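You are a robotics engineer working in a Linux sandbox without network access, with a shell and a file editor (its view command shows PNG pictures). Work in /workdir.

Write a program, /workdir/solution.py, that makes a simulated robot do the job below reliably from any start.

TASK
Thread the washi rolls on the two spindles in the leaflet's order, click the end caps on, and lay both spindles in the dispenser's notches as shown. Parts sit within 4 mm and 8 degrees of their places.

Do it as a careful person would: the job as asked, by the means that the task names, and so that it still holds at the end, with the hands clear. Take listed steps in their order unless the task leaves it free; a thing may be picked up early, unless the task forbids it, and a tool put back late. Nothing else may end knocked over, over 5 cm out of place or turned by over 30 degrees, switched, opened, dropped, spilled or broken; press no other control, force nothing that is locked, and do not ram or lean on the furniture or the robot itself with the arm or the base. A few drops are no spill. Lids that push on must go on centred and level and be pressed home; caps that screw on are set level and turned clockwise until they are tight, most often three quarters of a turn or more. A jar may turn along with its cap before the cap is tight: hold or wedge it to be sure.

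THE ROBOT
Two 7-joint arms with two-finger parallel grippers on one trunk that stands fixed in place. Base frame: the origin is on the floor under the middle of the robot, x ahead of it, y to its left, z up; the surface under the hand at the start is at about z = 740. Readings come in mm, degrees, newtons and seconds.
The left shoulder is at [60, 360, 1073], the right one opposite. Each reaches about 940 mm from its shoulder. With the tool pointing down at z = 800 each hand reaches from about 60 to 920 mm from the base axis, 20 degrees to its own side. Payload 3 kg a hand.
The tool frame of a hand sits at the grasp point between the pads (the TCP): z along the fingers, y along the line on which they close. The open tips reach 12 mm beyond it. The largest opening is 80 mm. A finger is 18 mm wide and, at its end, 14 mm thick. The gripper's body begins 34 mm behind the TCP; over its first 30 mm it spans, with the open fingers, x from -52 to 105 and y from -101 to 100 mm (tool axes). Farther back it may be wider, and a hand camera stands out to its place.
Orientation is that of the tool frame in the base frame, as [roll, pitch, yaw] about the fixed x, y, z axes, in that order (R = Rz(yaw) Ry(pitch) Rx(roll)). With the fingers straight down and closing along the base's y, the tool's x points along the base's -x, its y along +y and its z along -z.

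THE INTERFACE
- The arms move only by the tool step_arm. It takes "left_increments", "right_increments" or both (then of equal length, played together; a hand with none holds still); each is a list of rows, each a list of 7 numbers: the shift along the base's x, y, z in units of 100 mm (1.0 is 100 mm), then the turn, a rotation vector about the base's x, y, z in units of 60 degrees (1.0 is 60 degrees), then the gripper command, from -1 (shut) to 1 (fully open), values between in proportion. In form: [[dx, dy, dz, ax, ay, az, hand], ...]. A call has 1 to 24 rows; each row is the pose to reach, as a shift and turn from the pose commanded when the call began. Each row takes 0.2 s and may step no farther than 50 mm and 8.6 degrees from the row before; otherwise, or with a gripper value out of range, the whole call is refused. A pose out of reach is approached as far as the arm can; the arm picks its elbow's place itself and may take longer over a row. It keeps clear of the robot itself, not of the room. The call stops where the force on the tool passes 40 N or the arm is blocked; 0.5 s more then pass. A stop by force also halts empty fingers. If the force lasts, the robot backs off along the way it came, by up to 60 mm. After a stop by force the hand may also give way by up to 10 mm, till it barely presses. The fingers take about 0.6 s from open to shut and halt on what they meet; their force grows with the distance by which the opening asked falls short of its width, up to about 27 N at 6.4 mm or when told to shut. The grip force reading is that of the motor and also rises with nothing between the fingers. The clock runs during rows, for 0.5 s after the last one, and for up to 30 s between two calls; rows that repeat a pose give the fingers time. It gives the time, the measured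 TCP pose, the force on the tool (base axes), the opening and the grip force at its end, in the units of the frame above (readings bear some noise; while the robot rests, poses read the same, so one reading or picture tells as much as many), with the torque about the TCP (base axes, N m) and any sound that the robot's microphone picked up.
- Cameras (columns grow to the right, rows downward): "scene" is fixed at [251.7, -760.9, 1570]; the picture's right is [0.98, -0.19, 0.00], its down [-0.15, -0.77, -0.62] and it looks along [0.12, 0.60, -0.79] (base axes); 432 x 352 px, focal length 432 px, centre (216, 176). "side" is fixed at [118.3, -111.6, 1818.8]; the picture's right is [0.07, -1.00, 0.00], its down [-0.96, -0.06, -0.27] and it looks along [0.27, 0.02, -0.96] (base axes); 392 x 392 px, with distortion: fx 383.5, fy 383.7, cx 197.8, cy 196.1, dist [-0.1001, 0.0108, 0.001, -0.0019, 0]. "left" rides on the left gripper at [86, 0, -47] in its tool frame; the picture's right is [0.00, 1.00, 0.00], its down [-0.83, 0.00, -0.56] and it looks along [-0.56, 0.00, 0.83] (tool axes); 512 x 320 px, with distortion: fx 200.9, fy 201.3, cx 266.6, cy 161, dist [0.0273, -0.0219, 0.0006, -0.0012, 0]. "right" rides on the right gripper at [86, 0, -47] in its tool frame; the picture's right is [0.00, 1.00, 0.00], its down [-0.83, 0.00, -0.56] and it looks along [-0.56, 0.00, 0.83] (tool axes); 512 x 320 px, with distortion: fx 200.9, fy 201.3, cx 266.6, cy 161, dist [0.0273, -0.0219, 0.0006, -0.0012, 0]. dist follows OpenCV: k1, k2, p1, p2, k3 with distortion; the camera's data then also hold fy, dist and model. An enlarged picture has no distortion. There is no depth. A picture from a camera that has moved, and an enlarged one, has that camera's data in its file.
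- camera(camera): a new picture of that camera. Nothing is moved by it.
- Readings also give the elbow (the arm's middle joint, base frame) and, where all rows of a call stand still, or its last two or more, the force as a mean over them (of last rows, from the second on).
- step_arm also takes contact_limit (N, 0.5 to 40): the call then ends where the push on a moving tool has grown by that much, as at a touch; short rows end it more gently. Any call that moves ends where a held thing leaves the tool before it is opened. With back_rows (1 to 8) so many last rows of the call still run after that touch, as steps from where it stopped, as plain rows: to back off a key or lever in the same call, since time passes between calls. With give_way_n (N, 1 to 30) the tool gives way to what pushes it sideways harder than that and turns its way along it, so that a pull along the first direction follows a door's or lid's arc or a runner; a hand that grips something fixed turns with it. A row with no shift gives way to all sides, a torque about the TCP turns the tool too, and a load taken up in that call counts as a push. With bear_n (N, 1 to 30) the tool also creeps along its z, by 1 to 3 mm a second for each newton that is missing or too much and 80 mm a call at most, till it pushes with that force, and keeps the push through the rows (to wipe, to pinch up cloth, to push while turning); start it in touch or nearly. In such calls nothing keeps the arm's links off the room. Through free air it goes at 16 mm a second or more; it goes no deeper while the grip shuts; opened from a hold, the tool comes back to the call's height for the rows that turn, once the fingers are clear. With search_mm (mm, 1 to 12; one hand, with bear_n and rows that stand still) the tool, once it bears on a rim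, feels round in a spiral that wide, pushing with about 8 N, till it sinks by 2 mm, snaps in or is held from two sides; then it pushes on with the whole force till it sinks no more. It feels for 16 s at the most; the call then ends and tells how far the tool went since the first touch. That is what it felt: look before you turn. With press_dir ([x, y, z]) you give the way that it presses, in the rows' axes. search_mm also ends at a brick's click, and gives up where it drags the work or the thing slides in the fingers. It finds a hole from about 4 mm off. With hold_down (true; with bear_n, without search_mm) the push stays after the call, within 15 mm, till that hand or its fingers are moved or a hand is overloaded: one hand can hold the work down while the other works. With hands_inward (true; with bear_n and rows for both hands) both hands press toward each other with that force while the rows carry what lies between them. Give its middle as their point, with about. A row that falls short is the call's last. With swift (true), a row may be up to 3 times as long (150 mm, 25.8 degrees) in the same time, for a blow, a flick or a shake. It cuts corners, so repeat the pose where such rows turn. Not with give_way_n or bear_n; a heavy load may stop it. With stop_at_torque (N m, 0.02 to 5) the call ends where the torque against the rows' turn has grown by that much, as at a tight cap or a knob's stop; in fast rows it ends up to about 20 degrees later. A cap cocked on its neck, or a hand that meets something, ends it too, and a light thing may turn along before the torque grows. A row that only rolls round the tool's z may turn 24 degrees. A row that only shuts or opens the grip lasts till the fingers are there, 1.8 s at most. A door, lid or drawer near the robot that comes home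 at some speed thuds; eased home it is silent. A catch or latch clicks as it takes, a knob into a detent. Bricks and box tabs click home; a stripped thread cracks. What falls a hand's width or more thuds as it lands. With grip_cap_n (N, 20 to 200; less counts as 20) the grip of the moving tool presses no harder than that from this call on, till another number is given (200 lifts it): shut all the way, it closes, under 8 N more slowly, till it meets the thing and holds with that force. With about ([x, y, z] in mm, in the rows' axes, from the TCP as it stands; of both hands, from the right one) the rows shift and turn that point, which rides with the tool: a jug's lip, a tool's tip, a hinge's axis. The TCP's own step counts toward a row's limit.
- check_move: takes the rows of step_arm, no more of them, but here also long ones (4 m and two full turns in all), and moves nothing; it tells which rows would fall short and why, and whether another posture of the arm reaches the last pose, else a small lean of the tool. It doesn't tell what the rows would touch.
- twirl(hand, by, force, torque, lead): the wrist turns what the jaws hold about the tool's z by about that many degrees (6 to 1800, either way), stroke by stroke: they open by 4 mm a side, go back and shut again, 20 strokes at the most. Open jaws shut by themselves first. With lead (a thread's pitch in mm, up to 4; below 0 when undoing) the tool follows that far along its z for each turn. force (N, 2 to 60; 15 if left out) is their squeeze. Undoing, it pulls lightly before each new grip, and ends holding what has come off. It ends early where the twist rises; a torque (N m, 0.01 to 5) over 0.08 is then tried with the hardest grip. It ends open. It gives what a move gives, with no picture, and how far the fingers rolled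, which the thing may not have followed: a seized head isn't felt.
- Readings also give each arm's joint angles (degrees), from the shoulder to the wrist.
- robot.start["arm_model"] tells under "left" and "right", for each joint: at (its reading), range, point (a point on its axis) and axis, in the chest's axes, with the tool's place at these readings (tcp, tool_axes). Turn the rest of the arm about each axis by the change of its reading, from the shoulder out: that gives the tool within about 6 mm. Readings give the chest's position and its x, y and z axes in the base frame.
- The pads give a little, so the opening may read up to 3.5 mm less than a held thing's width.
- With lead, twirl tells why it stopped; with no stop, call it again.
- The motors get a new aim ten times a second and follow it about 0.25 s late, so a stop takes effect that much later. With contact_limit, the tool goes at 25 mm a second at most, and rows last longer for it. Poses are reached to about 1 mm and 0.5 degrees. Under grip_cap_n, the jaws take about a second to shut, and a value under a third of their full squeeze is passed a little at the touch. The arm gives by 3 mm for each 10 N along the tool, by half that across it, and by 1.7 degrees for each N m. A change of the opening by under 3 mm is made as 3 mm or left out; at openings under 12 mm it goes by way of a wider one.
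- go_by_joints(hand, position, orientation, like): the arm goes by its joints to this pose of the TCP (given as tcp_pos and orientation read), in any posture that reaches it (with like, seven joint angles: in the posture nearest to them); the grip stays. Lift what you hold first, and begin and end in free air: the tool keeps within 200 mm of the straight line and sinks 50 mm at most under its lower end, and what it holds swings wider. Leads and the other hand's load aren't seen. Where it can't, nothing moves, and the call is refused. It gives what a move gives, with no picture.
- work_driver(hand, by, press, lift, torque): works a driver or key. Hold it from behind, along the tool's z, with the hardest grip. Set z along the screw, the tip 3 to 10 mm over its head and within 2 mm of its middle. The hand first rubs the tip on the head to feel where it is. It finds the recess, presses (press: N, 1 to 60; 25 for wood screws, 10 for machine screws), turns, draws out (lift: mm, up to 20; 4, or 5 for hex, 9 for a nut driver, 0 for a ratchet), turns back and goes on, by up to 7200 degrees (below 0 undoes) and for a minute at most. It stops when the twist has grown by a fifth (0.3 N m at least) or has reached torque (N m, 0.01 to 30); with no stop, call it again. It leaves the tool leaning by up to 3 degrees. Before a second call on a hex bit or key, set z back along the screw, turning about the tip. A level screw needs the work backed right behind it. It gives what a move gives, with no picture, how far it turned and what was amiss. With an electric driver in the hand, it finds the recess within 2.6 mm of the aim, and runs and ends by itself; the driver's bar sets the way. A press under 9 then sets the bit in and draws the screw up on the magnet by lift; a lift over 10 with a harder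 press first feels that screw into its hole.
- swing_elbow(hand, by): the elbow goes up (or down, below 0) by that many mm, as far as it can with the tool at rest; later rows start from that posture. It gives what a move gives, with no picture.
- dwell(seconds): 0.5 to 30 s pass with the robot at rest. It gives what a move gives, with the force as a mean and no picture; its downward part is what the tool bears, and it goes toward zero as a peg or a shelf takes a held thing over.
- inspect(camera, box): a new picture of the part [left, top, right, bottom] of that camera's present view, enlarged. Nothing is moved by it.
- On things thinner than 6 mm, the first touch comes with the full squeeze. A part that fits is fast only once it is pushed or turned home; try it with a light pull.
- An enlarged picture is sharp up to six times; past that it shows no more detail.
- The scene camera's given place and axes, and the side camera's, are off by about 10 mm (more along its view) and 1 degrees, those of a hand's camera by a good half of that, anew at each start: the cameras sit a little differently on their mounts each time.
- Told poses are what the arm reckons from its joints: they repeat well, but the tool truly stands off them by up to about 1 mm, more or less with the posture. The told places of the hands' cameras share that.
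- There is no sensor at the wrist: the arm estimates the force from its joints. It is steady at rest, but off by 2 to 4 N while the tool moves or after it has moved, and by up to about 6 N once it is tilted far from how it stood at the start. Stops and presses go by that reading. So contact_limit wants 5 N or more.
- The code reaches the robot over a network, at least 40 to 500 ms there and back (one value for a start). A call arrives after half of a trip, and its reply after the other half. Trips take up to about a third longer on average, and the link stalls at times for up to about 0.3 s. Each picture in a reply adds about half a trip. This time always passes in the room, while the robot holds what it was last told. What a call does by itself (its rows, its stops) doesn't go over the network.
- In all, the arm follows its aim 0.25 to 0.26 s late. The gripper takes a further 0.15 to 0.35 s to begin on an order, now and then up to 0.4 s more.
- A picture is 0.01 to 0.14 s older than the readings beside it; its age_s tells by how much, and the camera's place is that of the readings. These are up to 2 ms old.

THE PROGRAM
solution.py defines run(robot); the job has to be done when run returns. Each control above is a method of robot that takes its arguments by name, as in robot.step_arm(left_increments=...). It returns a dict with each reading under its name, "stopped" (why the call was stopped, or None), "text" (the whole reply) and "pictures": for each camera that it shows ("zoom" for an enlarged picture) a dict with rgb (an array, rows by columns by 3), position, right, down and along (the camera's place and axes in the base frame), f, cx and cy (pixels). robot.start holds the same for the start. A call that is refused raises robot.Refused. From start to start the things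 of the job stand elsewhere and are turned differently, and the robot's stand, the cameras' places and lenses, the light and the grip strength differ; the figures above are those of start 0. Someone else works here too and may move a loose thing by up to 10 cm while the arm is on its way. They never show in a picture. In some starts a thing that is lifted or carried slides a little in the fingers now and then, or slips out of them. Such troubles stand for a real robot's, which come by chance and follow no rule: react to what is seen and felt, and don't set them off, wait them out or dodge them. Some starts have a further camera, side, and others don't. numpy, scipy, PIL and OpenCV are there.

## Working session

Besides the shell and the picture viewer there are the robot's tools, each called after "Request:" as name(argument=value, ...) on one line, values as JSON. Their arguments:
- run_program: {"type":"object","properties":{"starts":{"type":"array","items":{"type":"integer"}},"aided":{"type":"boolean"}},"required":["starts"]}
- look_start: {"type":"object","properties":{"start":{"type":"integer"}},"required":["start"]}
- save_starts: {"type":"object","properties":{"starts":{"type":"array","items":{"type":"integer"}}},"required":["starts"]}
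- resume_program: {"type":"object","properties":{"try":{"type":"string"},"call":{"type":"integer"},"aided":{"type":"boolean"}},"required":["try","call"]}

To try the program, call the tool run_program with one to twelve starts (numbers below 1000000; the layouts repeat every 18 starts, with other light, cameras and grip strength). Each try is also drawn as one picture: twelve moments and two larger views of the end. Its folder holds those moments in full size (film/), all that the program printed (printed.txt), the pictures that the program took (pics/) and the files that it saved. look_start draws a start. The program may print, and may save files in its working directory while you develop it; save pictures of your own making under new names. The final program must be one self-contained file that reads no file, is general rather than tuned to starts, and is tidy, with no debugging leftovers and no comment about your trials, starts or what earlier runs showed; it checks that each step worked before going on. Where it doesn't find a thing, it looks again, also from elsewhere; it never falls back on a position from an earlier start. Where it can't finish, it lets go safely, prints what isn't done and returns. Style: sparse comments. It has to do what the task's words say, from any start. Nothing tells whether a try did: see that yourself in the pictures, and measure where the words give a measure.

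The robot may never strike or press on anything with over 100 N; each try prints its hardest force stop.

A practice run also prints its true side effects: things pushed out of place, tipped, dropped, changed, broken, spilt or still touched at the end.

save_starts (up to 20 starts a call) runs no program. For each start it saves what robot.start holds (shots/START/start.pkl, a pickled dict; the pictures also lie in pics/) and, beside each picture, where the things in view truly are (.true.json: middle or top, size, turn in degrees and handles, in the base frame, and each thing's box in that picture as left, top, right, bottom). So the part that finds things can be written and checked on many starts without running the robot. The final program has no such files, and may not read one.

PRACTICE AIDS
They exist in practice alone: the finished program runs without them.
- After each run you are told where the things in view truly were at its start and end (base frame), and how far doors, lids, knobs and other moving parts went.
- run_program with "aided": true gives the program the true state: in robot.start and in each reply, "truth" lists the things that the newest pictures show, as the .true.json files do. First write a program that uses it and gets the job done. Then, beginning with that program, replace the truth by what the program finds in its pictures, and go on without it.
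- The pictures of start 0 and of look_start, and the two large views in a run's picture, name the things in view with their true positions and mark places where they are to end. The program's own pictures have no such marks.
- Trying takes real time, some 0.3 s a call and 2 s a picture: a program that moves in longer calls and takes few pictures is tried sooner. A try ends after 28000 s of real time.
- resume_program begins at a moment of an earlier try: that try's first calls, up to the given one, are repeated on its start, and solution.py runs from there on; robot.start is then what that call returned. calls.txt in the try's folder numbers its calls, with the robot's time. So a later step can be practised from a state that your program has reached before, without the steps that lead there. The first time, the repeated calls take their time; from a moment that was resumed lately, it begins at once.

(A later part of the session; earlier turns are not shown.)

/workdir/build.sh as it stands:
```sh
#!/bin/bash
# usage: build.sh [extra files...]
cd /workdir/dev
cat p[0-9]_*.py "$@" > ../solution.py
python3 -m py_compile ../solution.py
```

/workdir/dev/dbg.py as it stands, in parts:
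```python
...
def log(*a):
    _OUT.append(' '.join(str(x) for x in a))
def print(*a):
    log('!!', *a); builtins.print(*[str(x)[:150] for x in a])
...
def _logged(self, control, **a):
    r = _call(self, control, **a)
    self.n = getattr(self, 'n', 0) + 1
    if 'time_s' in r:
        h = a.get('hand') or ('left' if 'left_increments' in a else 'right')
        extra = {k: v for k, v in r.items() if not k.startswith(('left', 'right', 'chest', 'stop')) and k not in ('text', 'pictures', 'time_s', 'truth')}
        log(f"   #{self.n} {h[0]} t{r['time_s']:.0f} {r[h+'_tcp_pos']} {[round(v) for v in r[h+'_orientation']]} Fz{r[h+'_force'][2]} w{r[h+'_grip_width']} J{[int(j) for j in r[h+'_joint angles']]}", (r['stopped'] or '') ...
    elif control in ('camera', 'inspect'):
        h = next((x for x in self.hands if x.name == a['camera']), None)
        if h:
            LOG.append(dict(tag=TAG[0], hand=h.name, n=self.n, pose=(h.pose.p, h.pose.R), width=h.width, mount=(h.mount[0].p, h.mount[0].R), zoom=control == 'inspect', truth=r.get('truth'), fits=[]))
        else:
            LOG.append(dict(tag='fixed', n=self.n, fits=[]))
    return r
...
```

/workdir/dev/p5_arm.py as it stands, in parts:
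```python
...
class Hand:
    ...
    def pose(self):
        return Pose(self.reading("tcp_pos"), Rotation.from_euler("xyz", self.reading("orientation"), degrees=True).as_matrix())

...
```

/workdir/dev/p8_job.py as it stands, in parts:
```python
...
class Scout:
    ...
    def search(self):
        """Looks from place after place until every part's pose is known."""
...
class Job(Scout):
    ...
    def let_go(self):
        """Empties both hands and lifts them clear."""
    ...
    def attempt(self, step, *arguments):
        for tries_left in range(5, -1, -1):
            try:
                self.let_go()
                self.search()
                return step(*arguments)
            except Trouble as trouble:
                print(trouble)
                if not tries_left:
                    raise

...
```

```bash
cd /workdir && python3 - <<'EOF'
p='dev/dbg.py'; s=open(p).read()
s=s.replace("pose=(h.pose.p, h.pose.R),","pose=(h.pose.p, h.pose.R), aim=(h.aim.p, h.aim.R),")
s=s.replace("""        log(f"   #{self.n} {h[0]}""","""        seen = self.__dict__.setdefault('seen', {})
        extra = {k: v for k, v in extra.items() if k == 'heard' or seen.get(k) != v}; seen.update(extra)
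        if [k for k in extra if k != 'heard'] or extra.get('heard', 'snap') != 'snap': builtins.print('#', self.n, str(extra)[:120])
        log(f"   #{self.n} {h[0]}""").replace("(r['stopped'] or '')[:130]","(r['stopped'] or '').replace('the force on the tool changed by as much as was asked','TOUCH').split('; the commanded')[0][:200]")
open(p,'w').write(s)
p='dev/p8_job.py'; s=open(p).read()
s=s.replace('''            try:
                self.let_go()
                self.search()
''','''            try:
                if tries_left < 5:
                    self.let_go()
                self.search()
''')
open(p,'w').write(s)
EOF
./build.sh dbg.py
```

```text
(no output)
```

Request:
run_program(starts=[0])

```text
start 0: the program ran to its end; ended at 621 s after 482 calls; force stops 0; side effects: none; picture: runs/008_start0/film.png
truly, at the start (base frame, mm): washi tape dispenser middle [513.0, -86.0, 790.0], turned 77.0 degrees; wooden spindle middle [471.0, 221.0, 807.0], turned -151.0 degrees; red washi roll middle [572.0, 28.0, 756.0], turned -89.0 degrees; orange washi roll middle [597.0, -285.0, 756.0], turned 57.0 degrees; yellow washi roll middle [592.0, 235.0, 756.0], turned -48.0 degrees; green washi roll middle [309.0, 263.0, 756.0], turned 110.0 degrees; teal washi roll middle [544.0, 131.0, 756.0], turned -161.0 degrees; wooden spindle middle [518.0, -402.0, 807.0], turned 41.0 degrees; blue washi roll middle [336.0, -131.0, 756.0], turned -47.0 degrees; purple washi roll middle [327.0, 160.0, 756.0], turned 95.0 degrees; pink washi roll middle [430.0, -441.0, 756.0], turned -152.0 degrees; brown washi roll middle [616.0, -356.0, 754.0], turned 19.0 degrees; black washi roll middle [520.0, -498.0, 756.0], turned 159.0 degrees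; white end cap middle [382.0, 262.0, 754.0], turned -34.0 degrees; white end cap middle [316.0, -370.0, 754.0], turned -67.0 degrees; washi dispenser leaflet middle [758.0, -200.0, 873.0], turned -90.0 degrees
truly, at the end (base frame, mm): washi tape dispenser middle [513.0, -87.0, 790.0], turned 77.0 degrees; wooden spindle middle [549.0, -95.0, 795.0], turned 166.0 degrees; red washi roll middle [541.0, -128.0, 794.0], turned 166.0 degrees; orange washi roll middle [544.0, -113.0, 794.0], turned -14.0 degrees; yellow washi roll middle [548.0, -99.0, 794.0], turned 166.0 degrees; green washi roll middle [551.0, -83.0, 794.0], turned -14.0 degrees; teal washi roll middle [555.0, -69.0, 794.0], turned 167.0 degrees; wooden spindle middle [472.0, -77.0, 819.0], turned -13.0 degrees; blue washi roll middle [464.0, -110.0, 818.0], turned 167.0 degrees; purple washi roll middle [468.0, -95.0, 818.0], turned -13.0 degrees; pink washi roll middle [471.0, -80.0, 818.0], turned 167.0 degrees; brown washi roll middle [474.0, -66.0, 818.0], turned 167.0 degrees; black washi roll middle [478.0, -51.0, 818.0], turned 167.0 degrees; white end cap middle [558.0, -56.0, 795.0], turned 166.0 degrees; white end cap middle [481.0, -38.0, 819.0], turned -13.0 degrees; yellow stamped t-shirt middle [540.0, -783.0, 770.0], its own corners (two of the hem, then the upper outer ends) [[505.0, -772.0, 742.0], [514.0, -714.0, 742.0], [496.0, -751.0, 763.0], [574.0, -783.0, 741.0]], the middle of its top edge [573.0, -720.0, 742.0], 21% lying open
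wall 720 cpu 44 pics 202
```

```bash
cd /workdir; L=runs/008_start0/log.txt; sed -n '/^> lay/,$p' $L | grep -v "< move" | cut -c1-150 | head -75; grep "< move" $L | tail -42 | awk '{printf "%s %s; ", $5, $NF}'; grep -n "pic9[0-9] \|pic8[5-9] " runs/007_start0/log.txt | cut -c1-110 | head -5
```

```text
> lay spindle
> shift spindle dispenser
> take spindle
   #398 l t487 [406.7, -194.2, 894.5] [180, 0, 120] Fz-1.3 w15.6 J[36, 32, 24, 102, -17, 48, 8]  
   #399 l t491 [559.4, 336.9, 1059.9] [180, 0, -180] Fz-0.1 w15.6 J[0, -7, 2, 128, 0, 58, 2]  
   #400 r t496 [409.9, 37.7, 929.8] [-178, 45, -8] Fz0.5 w58.0 J[8, 28, 32, 109, 19, 77, -139]  
      fit measure pic175 L6 [408.4  37.7 750.1] ax[-0.5 -1.  57.3] d[0.5 0.1 0.1] s=0.73
   #403 r t501 [409.8, 35.6, 858.7] [-178, 45, -8] Fz1.1 w58.0 J[9, 35, 30, 109, 17, 69, -140]  
      fit measure pic176 L6 [407.6  36.7 750.1] ax[-0.6 -0.6 57.3] d[-0.8 -1.  -0. ] s=0.64
   #405 r t502 [408.2, 35.7, 837.3] [-179, 45, -9] Fz1.7 w58.0 J[10, 37, 30, 109, 16, 68, -140]  
   #406 r t504 [408.2, 35.8, 837.5] [-179, 45, -9] Fz1.6 w43.2 J[10, 37, 30, 109, 16, 67, -140]  
   #407 r t505 [408.0, 35.5, 857.3] [-179, 45, -9] Fz-0.9 w43.2 J[9, 35, 30, 109, 16, 69, -140]  
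> set_down right
   #408 r t507 [407.9, 35.3, 971.1] [-179, 45, -9] Fz0.5 w43.2 J[6, 24, 34, 108, 20, 81, -137]  
   #409 r t512 [484.1, -339.3, 909.2] [180, -43, -173] Fz-0.5 w43.2 J[-11, 19, 15, 118, -5, 85, 1]  
   #410 r t513 [480.2, -354.5, 905.8] [180, -45, -180] Fz0.2 w43.2 J[-12, 20, 14, 117, -3, 87, 3]  
      fit measure_load pic177 L6 [ 391.1 -353.4  902.5] ax[57.3 -0.4  1.9] d[-1.8  0.7 -1.8] s=0.73
   #412 r t519 [481.7, -354.5, 783.2] [-180, -47, -180] Fz0.9 w43.2 J[-12, 36, 13, 114, -7, 76, 6]  
   #413 r t521 [482.9, -353.9, 771.6] [-180, -47, -180] Fz2.2 w43.2 J[-12, 38, 13, 113, -7, 76, 6] stopped in row 5 (right hand): TOUCH 
> release right
   #414 r t522 [482.9, -353.9, 771.6] [-180, -47, -180] Fz2.5 w54.3 J[-12, 38, 13, 113, -7, 76, 6]  
   #415 r t523 [482.3, -354.4, 791.6] [-180, -47, -180] Fz1.3 w54.3 J[-12, 35, 13, 114, -6, 77, 6]  
   #416 r t525 [482.5, -354.5, 898.1] [-180, -47, -180] Fz2.5 w54.3 J[-13, 22, 14, 115, -3, 88, 4]  
> take spindle
   #417 r t526 [448.2, -353.3, 896.5] [-180, -10, -180] Fz1.1 w58.2 J[-14, -4, 15, 151, 1, 42, 0]  
      fit measure pic179 L6 [ 392.7 -351.4  771.6] ax[57.3 -0.8 -0.9] d[-0.9  1.6  0.2] s=0.75
   #420 r t531 [447.0, -351.9, 795.6] [-180, -11, 179] Fz3.0 w58.2 J[-13, 13, 13, 150, -6, 27, 6]  
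      fit measure pic180 L6 [ 393.  -351.7  771.1] ax[57.3 -0.5 -0.3] d[ 0.3 -0.3 -0.5] s=0.66
   #422 r t533 [447.6, -351.9, 773.5] [-180, -10, 180] Fz2.7 w58.2 J[-12, 17, 11, 149, -9, 23, 8]  
   #423 r t535 [447.6, -352.0, 773.7] [-180, -10, 180] Fz2.8 w43.7 J[-12, 17, 11, 149, -9, 23, 8]  
   #424 r t536 [447.8, -352.1, 794.2] [-180, -10, 180] Fz0.2 w43.7 J[-13, 14, 12, 150, -7, 26, 6]  
   #425 r t537 [448.0, -352.3, 907.5] [-180, -10, 180] Fz0.7 w43.7 J[-13, -5, 14, 150, 2, 45, 0]  
   #426 r t540 [546.3, -98.5, 907.8] [-180, -10, -103] Fz0.2 w43.7 J[0, 19, 30, 120, -21, 51, -31]  
      fit measure_load pic181 L6 [ 533.7 -150.   904.1] ax[13.9 55.6  1.3] d[-0.1  1.6 -0.6] s=0.41
      fit measure_load pic181 L6 [ 532.7 -153.5  899.9] ax[13.4 55.7  0.3] d[-0.9 -0.9  1.1] s=0.22
      fit measure_load pic181 L6 [ 531.8 -157.7  907.4] ax[13.2 55.7 -2.1] d[-0.6 -0.4  1.7] s=0.23
      fit measure_load pic181 L6 [ 533.9 -149.7  909.1] ax[12.8 55.6 -4.7] d[-1.2 -3.9  5.4] s=0.79
      fit measure pic182 DISPENSER [512.1 -85.9 749.1] ax[-0.1  0.2 57.3] d[0.6 0.4 0.9] s=0.83
   #429 r t544 [547.9, -98.9, 835.1] [-180, -5, -104] Fz1.3 w43.7 J[1, 27, 27, 122, -26, 39, -29]  
      fit measure_load pic183 L6 [ 535.2 -150.4  832. ] ax[13.  55.8 -0.1] d[-0.1 -0.4 -0.3] s=0.75
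      fit measure pic184 DISPENSER [512.3 -85.6 749.8] ax[-0.1  0.1 57.3] d[0.1 0.2 0.7] s=0.79
   #432 r t546 [547.8, -99.0, 835.9] [-180, -5, -104] Fz0.4 w43.7 J[1, 27, 27, 122, -26, 39, -29]  
   #433 r t548 [547.6, -99.1, 797.7] [-180, -5, -104] Fz1.5 w43.7 J[3, 31, 24, 121, -29, 35, -26]  
      fit measure_load pic185 L6 [ 534.9 -151.   795.9] ax[13.5 55.7 -0.7] d[ 0.  -0.3  1.4] s=0.70
> release right
   #435 r t550 [547.6, -99.2, 797.4] [-180, -5, -104] Fz2.3 w53.6 J[3, 32, 24, 121, -29, 35, -26]  
   #436 r t551 [547.8, -99.1, 816.9] [-180, -5, -104] Fz0.4 w53.6 J[2, 29, 25, 122, -27, 37, -27]  
   #437 r t552 [547.7, -99.1, 895.6] [-180, -5, -104] Fz1.7 w53.6 J[-1, 19, 30, 123, -19, 45, -33]  
      fit measure pic186 DISPENSER [512.3 -85.7 750.1] ax[-0.1  0.2 57.3] d[ 0.  -0.1  0.3] s=0.80
      fit confirm pic187 L6 [ 534.4 -150.9  795.8] ax[13.1 55.8 -0.1] d[-0.7 -0.5 -0.1] s=0.79
> lay spindle
> shift spindle dispenser
> take spindle
   #440 r t558 [408.5, -196.7, 930.6] [-179, 45, -50] Fz-0.6 w57.5 J[-33, 0, 42, 143, 40, 69, -147]  
      fit measure pic189 L6 [ 408.1 -194.1  750.1] ax[-0.1 -0.4 57.3] d[0.9 0.3 0.2] s=0.77
   #443 r t562 [409.5, -196.0, 858.7] [-180, 45, -50] Fz1.9 w57.5 J[-35, 14, 44, 144, 35, 55, -147]  
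      fit measure pic190 L6 [ 408.2 -194.3  749.9] ax[-0.5  0.1 57.3] d[ 0.1 -0.3 -0.2] s=0.79
   #445 r t564 [409.0, -196.0, 836.7] [-180, 45, -50] Fz2.0 w57.5 J[-33, 18, 43, 144, 33, 51, -147]  
   #446 r t565 [409.0, -196.0, 836.7] [-180, 45, -50] Fz1.9 w43.0 J[-33, 18, 43, 144, 33, 51, -147]  
   #447 r t566 [409.0, -196.1, 856.2] [-180, 45, -50] Fz0.1 w43.0 J[-34, 14, 44, 144, 35, 54, -147]  
> set_down right
   #448 r t568 [409.0, -195.9, 970.4] [-180, 45, -50] Fz-0.1 w43.0 J[-36, -7, 44, 142, 42, 76, -146]  
   #449 r t574 [475.6, -335.8, 914.0] [180, -38, -167] Fz0.8 w43.0 J[-104, -46, 103, 122, 29, 89, -37]  
   #450 r t575 [479.4, -353.5, 906.7] [180, -45, 180] Fz-0.1 w43.0 J[-115, -50, 108, 115, 32, 98, -30]  
      fit measure_load pic191 L6 [ 390.9 -353.4  902.7] ax[57.3 -0.1  1.2] d[-1.7 -0.3 -1.9] s=0.65
   #452 r t580 [482.2, -353.6, 785.3] [180, -46, -180] Fz0.8 w43.0 J[-123, -60, 120, 112, 41, 91, -31]  
   #453 r t582 [481.9, -353.2, 771.7] [180, -46, -180] Fz4.3 w43.0 J[-124, -62, 122, 111, 42, 90, -31]  
> release right
   #454 r t583 [482.0, -353.1, 770.4] [179, -46, -180] Fz1.3 w54.1 J[-125, -62, 122, 111, 42, 90, -31]  
   #455 r t584 [481.5, -353.0, 790.5] [179, -46, -180] Fz-0.1 w54.1 J[-123, -60, 120, 112, 40, 91, -31]  
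   #456 r t586 [480.8, -353.4, 898.5] [179, -46, -180] Fz1.4 w54.1 J[-117, -51, 109, 114, 32, 99, -30]  
> take spindle
   #457 r t588 [448.6, -352.8, 896.5] [180, -10, 180] Fz1.7 w58.2 J[-82, -44, 87, 147, 52, 61, -37]  
      fit measure pic193 L6 [ 392.6 -352.9  770.5] ax[57.3  0.3 -0.9] d[-0.7  0.4  1.3] s=0.23
      fit measure pic193 L6 [ 399.9 -352.6  767.4] ax[57.3 -0.8  1.5] d[-0.4  0.8 -1.8] s=0.16
cost cpu1.2; 0.5 cpu0.0; 1.6 cpu0.2; cost cpu0.1; cost cpu0.0; cost cpu0.0; cost cpu2.2; cost cpu0.0; 3.4 cpu0.7; cost cpu0.7; cost cpu2.1; cost cpu0.2; cost cpu0.7; cost cpu0.4; 5.7 cpu2.3; inf cpu0.7; 13.7 cpu0.8; 1.6 cpu0.1; 4.3 cpu0.8; 7.6 cpu0.1; 4.3 cpu0.8; 8.2 cpu0.1; 14.9 cpu0.8; 5.0 cpu0.8; 1.5 cpu0.0; 1.5 cpu0.0; inf cpu0.7; 9.9 cpu0.8; 5.7 cpu0.1; 5.4 cpu0.8; 1.4 cpu0.0; 1.4 cpu0.0; 292:      fit measure_load pic85 ROLL [406.9  34.3 882.5] ax[ 0.2  0.3 57.3] d[-0.8 -1.3  0. ] s=0.80
293:      fit measure pic86 L2 [407.1  35.7 749.3] ax[ 0.4 -0.3 57.3] d[-0.7  0.1  0.2] s=0.65
295:      fit measure_load pic87 ROLL [407.5  35.1 870.3] ax[ 0.1 -0.2 57.3] d[0.1 0.2 0. ] s=0.72
296:      fit measure pic88 L2 [406.9  35.7 749.5] ax[ 0.3 -0.4 57.3] d[-0.2 -0.   0.1] s=0.62
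299:      fit measure_load pic89 ROLL [407.3  34.9 825. ] ax[ 0.5 -0.2 57.3] d[-0.3 -0.1 -0.1] s=0.82
```

View /workdir/runs/008_start0/film.png

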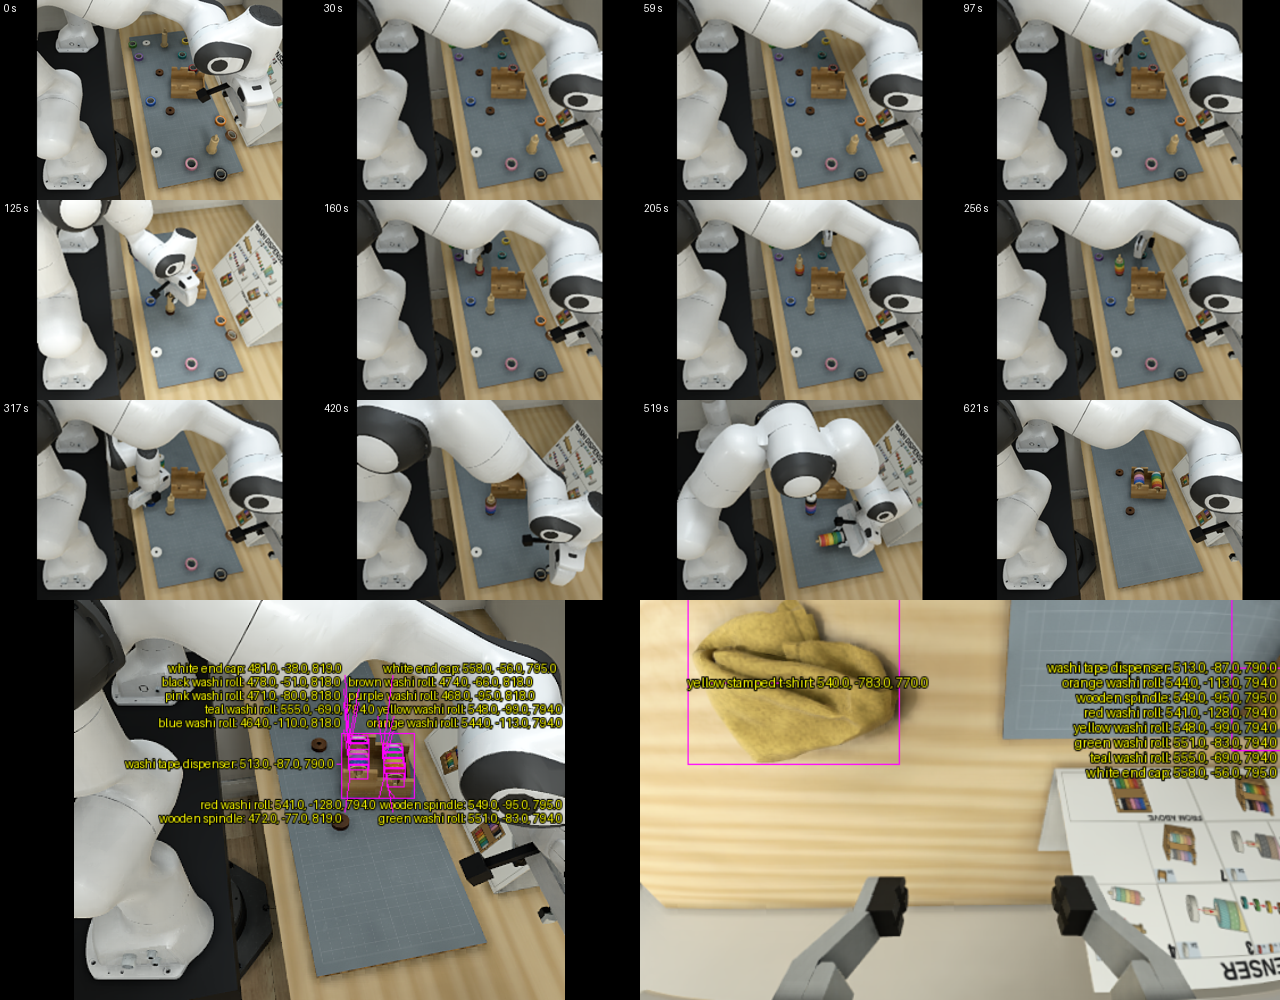

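```bash
cd /workdir; ls; ls dev; wc -l dev/p*.py; cat dev/build.sh
```

```text
__pycache__
build.sh
dev
lf.py
mont.py
pics
runs
shots
solution.py
start0
v
dbg.py
env.py
grid.py
m4.npy
meas1.py
meas2.py
meas3.py
meas4.py
meas5.py
mounts.pkl
p1_geom.py
p2_shapes.py
p3_view.py
p4_parts.py
p5_arm.py
p6_find.py
p7_room.py
p8_job.py
t1.py
t2.py
t_cal.py
t_col.py
t_disc.py
t_elb.py
t_mask.py
t_mat.py
t_plan.py
t_seat.py
t_settle.py
t_sp.py
tools.py
top.py
x0.py
   94 dev/p1_geom.py
  103 dev/p2_shapes.py
  167 dev/p3_view.py
   73 dev/p4_parts.py
  225 dev/p5_arm.py
  160 dev/p6_find.py
  185 dev/p7_room.py
  418 dev/p8_job.py
 1425 totalcat: dev/build.sh: No such file or directory
```

```bash
cd /workdir/dev; cat p1_geom.py p2_shapes.py p3_view.py p4_parts.py
```

```text
"""Threads the washi rolls on their spindles, caps them and lays them in the dispenser."""
import contextlib
import functools
import itertools

import cv2
import numpy as np
from scipy.optimize import least_squares
from scipy.spatial.transform import Rotation

UP = np.array([0.0, 0.0, 1.0])
PIXEL = 0.5
norm = np.linalg.norm


# ---------------------------------------------------------------- geometry

def unit(v):
    return np.asarray(v, float) / norm(v)


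def turn(axis, degrees):
    return Rotation.from_rotvec(np.radians(degrees) * np.asarray(axis, float)).as_matrix()


def rot_z(degrees):
    return turn(UP, degrees)


def azimuth(v):
    return np.degrees(np.arctan2(v[1], v[0]))


def heading(degrees):
    return rot_z(degrees)[:, 0]


def wrap(degrees):
    return (degrees + 180) % 360 - 180


def angle(a, b):
    return np.degrees(np.arctan2(norm(np.cross(a, b)), np.dot(a, b)))


def circle(radius, height, count):
    a = np.linspace(0, 2 * np.pi, count, endpoint=False)
    return np.c_[radius * np.cos(a), radius * np.sin(a), np.full(count, height)]


def swing(a, b):
    """The shortest turn that takes direction a to direction b."""
    axis = np.cross(a, b)
    if norm(axis) < 1e-9:
        axis = np.cross(a, [0.6, 0.8, 0.01])
    return turn(unit(axis), angle(a, b))


class Pose:
    def __init__(self, p=(0, 0, 0), R=None):
        self.p = np.array(p, float)
        self.R = np.eye(3) if R is None else np.array(R, float)

    def __mul__(self, other):
        return Pose(self.p + self.R @ other.p, self.R @ other.R)

    def __call__(self, points):
        return np.asarray(points, float) @ self.R.T + self.p

    def inv(self):
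        return Pose(-self.R.T @ self.p, self.R.T)

    def moved(self, shift):
        return Pose(self.p + shift, self.R)

    def nudged(self, step):
        return Pose(self.p + step[:3], Rotation.from_rotvec(step[3:], degrees=True).as_matrix() @ self.R)

    def offset(self, other):
        """The shift and turn (degrees) that nudge this pose to the other."""
        return np.r_[other.p - self.p, Rotation.from_matrix(other.R @ self.R.T).as_rotvec(degrees=True)]

    @property
    def axis(self):
        return self.R[:, 2]

    @property
    def upright(self):
        return abs(self.axis[2]) > 0.7


def along(p, axis):
    return Pose(p, swing(UP, unit(axis)))


# ---------------------------------------------------------------- shapes

MARCH = np.concatenate([[0.8, 1.6, 2.6, 4], np.arange(6, 220, 3.0)])


class Shape:
    def outline(self, eye):
        """Points, tangents and kinds of the edges that are seen from eye, in the shape's frame."""
        points, tangents, kinds = self.edges(eye)
        seen = ~self.hides(points, eye)
        return points[seen], tangents[seen], kinds[seen]

    def hides(self, points, eye):
        rays = eye - points
        rays /= norm(rays, axis=1, keepdims=True)
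        first = (((self.middle - points) * rays).sum(1) - self.size).clip(0)
        hit = (norm(np.cross(self.middle - points, rays), axis=1) < self.size) & (first < norm(eye - points, axis=1))
        if hit.any():
            steps = first[hit, None] + MARCH[MARCH < 2 * self.size]
            hit[hit] = self.inside(points[hit, None] + steps[..., None] * rays[hit, None]).any(1)
        return hit


class Round(Shape):
    """A turned part: tubes (inner radius, outer radius, from, to) and rims (radius, height, kind)."""

    def __init__(self, tubes, rims):
        self.tubes, self.rims = tubes, rims
        self.radius = max(t[1] for t in tubes)
        self.length = max(t[3] for t in tubes)
        self.middle = UP * self.length / 2
        self.size = np.hypot(self.radius, self.length / 2)
        self.skin = np.vstack([circle(r, h, 12) for _, r, *ends in tubes for h in ends])

    def inside(self, points):
        r, h = np.hypot(points[..., 0], points[..., 1]), points[..., 2]
        hit = np.zeros(r.shape, bool)
        for r0, r1, h0, h1 in self.tubes:
            hit |= (r > r0 + 0.15 * np.sign(r0) - 0.01) & (r < r1 - 0.15) & (h > h0 + 0.05) & (h < h1 - 0.05)
        return hit

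    def edges(self, eye):
        points, tangents, kinds = [], [], []
        for r, h, kind in self.rims:
            points.append(circle(r, h, int(12 + 1.6 * r)))
            tangents.append(np.cross(UP, points[-1]) / r)
            kinds.append(np.full(len(points[-1]), kind))
        for _, r, h0, h1 in self.tubes:
            if np.hypot(*eye[:2]) > r + 1 and h1 - h0 > 9:
                h = np.arange(h0 + 2, h1 - 1.5, 2.5)
                for side in (-1, 1):
                    a = np.arctan2(eye[1], eye[0]) + side * np.arccos(r / np.hypot(*eye[:2]))
                    points.append(np.c_[r * np.cos(a) + 0 * h, r * np.sin(a) + 0 * h, h])
                    tangents.append(np.tile(UP, (len(h), 1)))
                    kinds.append(np.zeros(len(h), int))
        return np.vstack(points), np.vstack(tangents), np.concatenate(kinds)

    def slabs(self, pose):
        lean, rise, way = norm(pose.axis[:2]), abs(pose.axis[2]), heading(azimuth(pose.axis))
        return [[*pose(UP * (h0 + h1) / 2), *way[:2], lean * (h1 - h0) / 2, r * (1 - rise), r * rise, rise * (h1 - h0) / 2 + r * lean]
                for _, r, h0, h1 in self.tubes]


class Blocks(Shape):
    """A part made of boxes (low corner, high corner), with straight edges (from, to)."""

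    def __init__(self, boxes, lines=(), spacing=4.0):
        self.boxes = np.array(boxes, float)
        low, high = self.boxes[:, 0].min(0), self.boxes[:, 1].max(0)
        self.middle, self.size = (low + high) / 2, norm(high - low) / 2
        self.skin = np.array(list(itertools.product(*zip(low, high))))
        self.points, self.tangents = np.zeros((0, 3)), np.zeros((0, 3))
        for a, b in np.array(lines, float):
            n = max(1, round(norm(b - a) / spacing))
            self.points = np.vstack([self.points, a + np.outer((np.arange(n) + 0.5) / n, b - a)])
            self.tangents = np.vstack([self.tangents, np.tile(unit(b - a), (n, 1))])

    def inside(self, points):
        hit = np.zeros(points.shape[:-1], bool)
        for low, high in self.boxes:
            hit |= ((points > low + 0.1) & (points < high - 0.1)).all(-1)
        return hit

    def edges(self, eye):
        return self.points, self.tangents, np.zeros(len(self.points), int)

    def slabs(self, pose):
        return [[*pose((low + high) / 2), *unit(pose.R[:2, 0]), *(high - low)[:2] / 2, 0, (high - low)[2] / 2]
                for low, high in self.boxes]


def gap(points, slabs):
    """The least distance from points to upright rounded slabs, each of which reaches down to the table."""
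    if not len(slabs):
        return np.inf
    x, y, z, cos, sin, half_u, half_v, radius, half_z = np.array(slabs).T
    points = points[points[:, 2] < max((z + half_z).max(), points[:, 2].min()) + 20]
    dx, dy = points[:, :1] - x, points[:, 1:2] - y
    u, v = abs(dx * cos + dy * sin) - half_u, abs(dy * cos - dx * sin) - half_v
    side = np.hypot(u.clip(0), v.clip(0)) - radius
    return float(np.hypot(side.clip(0), (points[:, 2:] - z - half_z).clip(0)).min())


# ---------------------------------------------------------------- pictures

class View:
    """A picture with its camera; mount corrects the told place of the camera."""

    def __init__(self, picture, mount=None, blockers=()):
        self.rgb = np.asarray(picture["rgb"], np.float32)
        self.smooth = cv2.GaussianBlur(self.rgb, (0, 0), 0.7)
        axes = np.array([picture["right"], picture["down"], picture["along"]], float).T
        self.told = Pose(picture["position"], Rotation.from_matrix(axes).as_matrix())
        self.mount = mount or [Pose()]
        self.f = np.array([picture["f"], picture.get("fy", picture["f"])], float)
        self.centre = np.array([picture["cx"], picture["cy"]], float) - PIXEL
        self.dist = np.array(picture.get("dist", np.zeros(5)), float)
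        self.blockers = list(blockers)
        self.height, self.width = self.rgb.shape[:2]

    @property
    def camera(self):
        return self.told * self.mount[0]

    def free(self):
        """1 where the picture isn't covered by the hand."""
        mask = np.ones((self.height, self.width), np.float32)
        for corners in self.blockers:
            cv2.fillConvexPoly(mask, cv2.convexHull(self.project(corners).round().astype(np.int32)), 0)
        mask[[0, -1]] = mask[:, [0, -1]] = 0
        return mask

    def project(self, points):
        q = self.camera.inv()(points)
        xy = np.clip(q[..., :2] / np.maximum(q[..., 2:], 1.0), -1.9, 1.9)
        if self.dist.any():
            k1, k2, p1, p2, _ = self.dist
            x, y = xy[..., 0], xy[..., 1]
            r2 = np.minimum(x * x + y * y, 2.9)
            k = 1 + k1 * r2 + k2 * r2 * r2
            xy = np.stack([x * k + 2 * p1 * x * y + p2 * (r2 + 2 * x * x),
                           y * k + 2 * p2 * x * y + p1 * (r2 + 2 * y * y)], -1)
        return xy * self.f + self.centre

    def scale(self, point):
        """Pixels per millimetre at a point."""
        return self.f[0] / max(1.0, self.camera.inv()(point)[2])

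    def holds(self, uv, margin=1.0):
        return ((uv > margin) & (uv < np.array([self.width, self.height]) - 1 - margin)).all(-1)

    def sample(self, uv, image=None):
        image = self.smooth if image is None else image
        grid = np.asarray(uv, np.float32).reshape(-1, uv.shape[-2], 2)
        out = cv2.remap(image, grid, None, cv2.INTER_LINEAR, borderMode=cv2.BORDER_REPLICATE)
        return out.reshape(uv.shape[:-1] + image.shape[2:])

    def hidden(self, points, others=()):
        if not len(points):
            return np.zeros(0, bool)
        eye, hit = self.camera.p, self.sample(self.project(points), self.free) < 0.99
        for shape, pose in others:
            back = pose.inv()
            hit |= shape.hides(back(points), back(eye))
        return hit


def find_edges(view, shape, pose, reach, others=()):
    """For each visible edge point of the shape, the picture's edge within reach (mm) across it."""
    points, tangents, kinds = shape.outline(pose.inv()(view.camera.p))
    world = pose(points)
    uv = view.project(world)
    run = view.project(pose(points + 0.1 * tangents)) - uv
    keep = view.holds(uv, 3) & (norm(run, axis=1) > 0.02 * view.scale(pose.p))
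    keep[keep] = ~view.hidden(world[keep], others)
    points, kinds, uv, run = points[keep], kinds[keep], uv[keep], run[keep]
    if len(points) < 8:
        return None
    run /= norm(run, axis=1, keepdims=True)
    normal = np.c_[run[:, 1], -run[:, 0]]
    outward = view.project(pose(points * [1.01, 1.01, 1])) - uv
    normal *= np.where((outward * normal).sum(1) < 0, -1, 1)[:, None]
    span = max(2.5, reach * view.scale(pose(shape.middle)))
    step = max(0.7, span / 14)
    offsets = np.arange(-int(span / step) - 2, int(span / step) + 3) * step
    line = uv[:, None] + offsets[:, None] * normal[:, None]
    image = view.smooth if step < 1.6 else cv2.GaussianBlur(view.rgb, (0, 0), step * 0.55)
    profile = sum(view.sample(line + s * run[:, None], image) for s in (-1.5, 0, 1.5)) / 3
    change = profile[:, 2:] - profile[:, :-2]
    strength = norm(change, axis=2)
    white = profile.min(2)
    signed = np.maximum(0, kinds[:, None] * (white[:, 2:] - white[:, :-2])) * 1.7
    strength = np.where(kinds[:, None] == 0, strength, signed)
    offsets = offsets[2:-2]
    left, mid, right = strength[:, :-2], strength[:, 1:-1], strength[:, 2:]
    merit = ((mid >= left) & (mid > right)) * mid / (mid + 40) * np.exp(-0.5 * (offsets / (0.7 * span)) ** 2)
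    rows, best = np.arange(len(points)), merit.argmax(1)
    a, b, c = left[rows, best], mid[rows, best], right[rows, best]
    found = offsets[best] + step * np.clip(0.5 * (a - c) / np.minimum(a - 2 * b + c, -1e-3), -1, 1)
    weight = np.clip((b - 5) / 15, 0, 1) * (merit.max(1) > 0)
    return dict(points=points, normal=normal, target=uv + found[:, None] * normal, weight=weight,
                offset=found, kinds=kinds, span=span)


def misfit(view, pose, edges):
    return ((view.project(pose(edges["points"])) - edges["target"]) * edges["normal"]).sum(1)


def fit(views, shape, pose, sigma, reaches=(6, 3, 1.5, 0.8), others=()):
    """Moves a shape onto the pictures' edges. sigma: how far it may go (x, y, z in mm, turns in degrees).

    Gives the pose and the share of its edges that the pictures bear out."""
    shift = Pose(shape.middle)
    start, state, prior = pose * shift, np.zeros(6), 1 / np.asarray(sigma, float)

    def at(x):
        return start.nudged(x) * shift.inv()

    for reach in reaches:
        found = [(v, e) for v in views if (e := find_edges(v, shape, at(state), reach, others))]
        if not found:
            return pose, 0.0
        weight = np.concatenate([e["weight"] for _, e in found])
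        span = np.concatenate([np.full(len(e["weight"]), e["span"]) for _, e in found])

        def errors(x):
            return np.concatenate([misfit(v, at(x), e) for v, e in found])

        error = errors(state)
        slope = np.stack([(errors(state + d) - error) / 0.01 for d in np.eye(6) * 0.01], 1)
        step = np.zeros(6)
        for width in (0.6, 0.35, 0.2, 0.15):
            soft = np.maximum(0.6, width * span)
            w = weight / (1 + ((error + slope @ step) / soft) ** 2) ** 2 / (3 * soft) ** 2
            step = np.linalg.solve(slope.T @ (w[:, None] * slope) + np.diag(prior ** 2),
                                   -slope.T @ (w * error) - prior ** 2 * state)
        state = state + step
    return at(state), support(views, shape, at(state), others)


def support(views, shape, pose, others=()):
    votes = []
    for view in views:
        edges = find_edges(view, shape, pose, 1.0, others)
        if edges:
            slack = max(0.9, 0.3 * view.scale(pose(shape.middle)))
            votes.append(edges["weight"] * np.exp(-0.5 * (edges["offset"] / slack) ** 2))
    return float(np.concatenate(votes).sum() / (sum(map(len, votes)) + 5)) if votes else 0.0



def best_fit(views, shape, poses, reaches, others=(), sigma=None, enough=1.0):
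    """The best of the fits from several poses. Unless sigma is given, what stands level is kept nearly so."""
    best = (None, 0.0)
    for pose in poses:
        free = sigma or ((6, 6, 1, 1.2, 1.2, 5) if angle(pose.axis, UP) < 4 else (6, 6, 3, 7, 7, 7))
        best = max(best, fit(views, shape, pose, free, reaches, others), key=lambda t: t[1])
        if best[1] > enough:
            break
    return best


def absent(view, shape, pose, others):
    """Whether the picture clearly shows that the thing isn't there."""
    points = pose(shape.outline(pose.inv()(view.camera.p))[0])
    if view.scale(pose.p) < 0.6 or np.mean(view.holds(view.project(points), 8) & ~view.hidden(points, others)) < 0.8:
        return False
    return fit([view], shape, pose, (2, 2, 1, 2, 2, 2), (3, 1.5), others)[1] < 0.3

# ---------------------------------------------------------------- the kit

ORDER = (("red", "orange", "yellow", "green", "teal"), ("blue", "purple", "pink", "brown", "black"))
TAPES = dict(red=(.78, .24, .24), orange=(.96, .6, .25), yellow=(.97, .86, .28), green=(.38, .68, .34), teal=(.16, .6, .65),
             blue=(.24, .44, .86), purple=(.55, .38, .8), pink=(.97, .69, .85), brown=(.51, .35, .24), black=(.2, .2, .23))
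ROLL = Round([(15, 22, 0, 15)], [(14.95, 15, 1), (16.5, 15, -1), (22, 15, 0), (22, 0, 0), (14.95, 0, 1), (16.5, 0, -1)])
CAP = Round([(5.3, 20, 0, 10)], [(5.3, 10, 0), (20, 10, 0), (20, 0, 0), (5.3, 0, 0)])
SOCKET = Round([(5.5, 19, 0, 11.7)], [(5.5, 11.7, 0), (18.95, 11.7, 0), (18.95, 0, 0)])
SPINDLE = Round([(0, 5, 0, 12), (0, 20, 12, 17), (0, 14, 17, 91), (0, 11, 91, 94), (0, 5, 94, 115.8), (0, 3.8, 115.8, 117)],
                [(20, 12, 0), (20, 17, 0), (14, 17, 0), (14, 91, 0), (11, 94, 0), (5, 94, 0), (5, 115.8, 0), (3.8, 117, 0)])
FLANGE_TOP, SHOULDER, BALANCE = 17.0, 94.0, 58.0
NOTCHES = ((0, -37.0, 45.5), (0, 43.0, 69.8))


def dispenser_shape():
    x, y, wall, floor, rail, step = 57.7, 75.0, 10.0, 13.6, 32.3, 3.0
    boxes, side = [((-x, -y, 0), (x, y, floor)), ((-x, -y, 0), (x, 7.3 - y, rail))], [(-y, 1.5)]
    for (_, c, h), y0, y1 in zip(NOTCHES, (-y, step), (step, y)):
        top = h + 11.9
        side += [(y0, top), (c - 9.6, top), (c - 5.6, top - 6), (c - 5.6, h - 5), (c + 5.6, h - 5),
                 (c + 5.6, top - 6), (c + 9.6, top), (y1, top)]
        for a, b, z in ((y0, y1, h - 5), (y0, c - 5.6, top - 6), (c + 5.6, y1, top - 6), (y0, c - 9.6, top), (c + 9.6, y1, top)):
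            boxes += [((-x, a, 0), (wall - x, b, z)), ((x - wall, a, 0), (x, b, z))]
    side.append((y, 1.5))
    lines = [((-x, *p), (x, *p)) for p in (side[0], side[-1])]
    lines += [((wall - x, *p), (x - wall, *p)) for p in ((y, floor), (-y, rail), (7.3 - y, rail))]
    for s in (-1, 1):
        outer, inner = s * x, s * (x - wall)
        lines += [((e, *p), (e, *q)) for e in (outer, inner) for p, q in zip(side, side[1:])]
        lines += [((outer, *p), (inner, *p)) for p in side[1:-1]]
        lines += [((outer, *side[0]), (outer, *side[-1])), ((inner, 7.3 - y, floor), (inner, y, floor))]
    return Blocks(boxes, lines)


DISPENSER = dispenser_shape()


def gripper_boxes(width):
    w = width / 2
    boxes = [((-20, -102, -112), (20, 102, -35)), ((-53, -16, -86), (-29, 16, -44)), ((72, -15, -84), (112, 15, -46)),
             ((20, -7, -100), (75, 7, -66)), ((-45, -45, -260), (45, 45, -108))]
    for s in (-1, 1):
        for x, y0, y1, z0, z1 in ((9.5, 0, 15.5, -6.5, 12), (10.5, 8, 21, -15, -6.5), (11.5, 10, 27, -35, -15)):
            boxes.append(((-x, min(s * (w + y0), s * (w + y1)), z0), (x, max(s * (w + y0), s * (w + y1)), z1)))
    return boxes



def finger_corners(width):
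    """Corners of convex pieces that cover the fingers in the hand's pictures."""
    pieces = (((11, 0, 17, 13.5), (11, 0, 17, -8)), ((11, 7, 18, -6), (13, 16, 34, -33)))
    return [[(a * x, s * (width / 2 + y), z) for x, *ys, z in piece for y in ys for a in (-1, 1)] for piece in pieces for s in (-1, 1)]


@functools.cache
def gripper_skin(width):
    """Points all over the hand and the wrist, in the tool frame."""
    skin = []
    for low, high in np.array(gripper_boxes(width) + [((-95, -95, -280), (95, 95, -170))]):
        counts = np.ceil((high - low) / (6 - high[2] / 14)).astype(int) + 1
        grid = np.stack(np.meshgrid(*map(np.linspace, low, high, counts)), -1).reshape(-1, 3)
        skin.append(grid[((grid == low) | (grid == high)).any(1)])
    return np.vstack(skin)


@functools.cache
def loaded(count):
    """A spindle with so many rolls on it; the sixth piece is the cap."""
    tubes, rims = SPINDLE.tubes + [(14, 22, FLANGE_TOP, FLANGE_TOP + ROLL.length * min(count, 5))], SPINDLE.rims
    if count > 5:
        tubes, rims = tubes + [(5, 20, SHOULDER, SHOULDER + 10)], rims + [(20, SHOULDER, 0), (20, SHOULDER + 10, 0)]
    return Round(tubes, rims) if count else SPINDLE
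```

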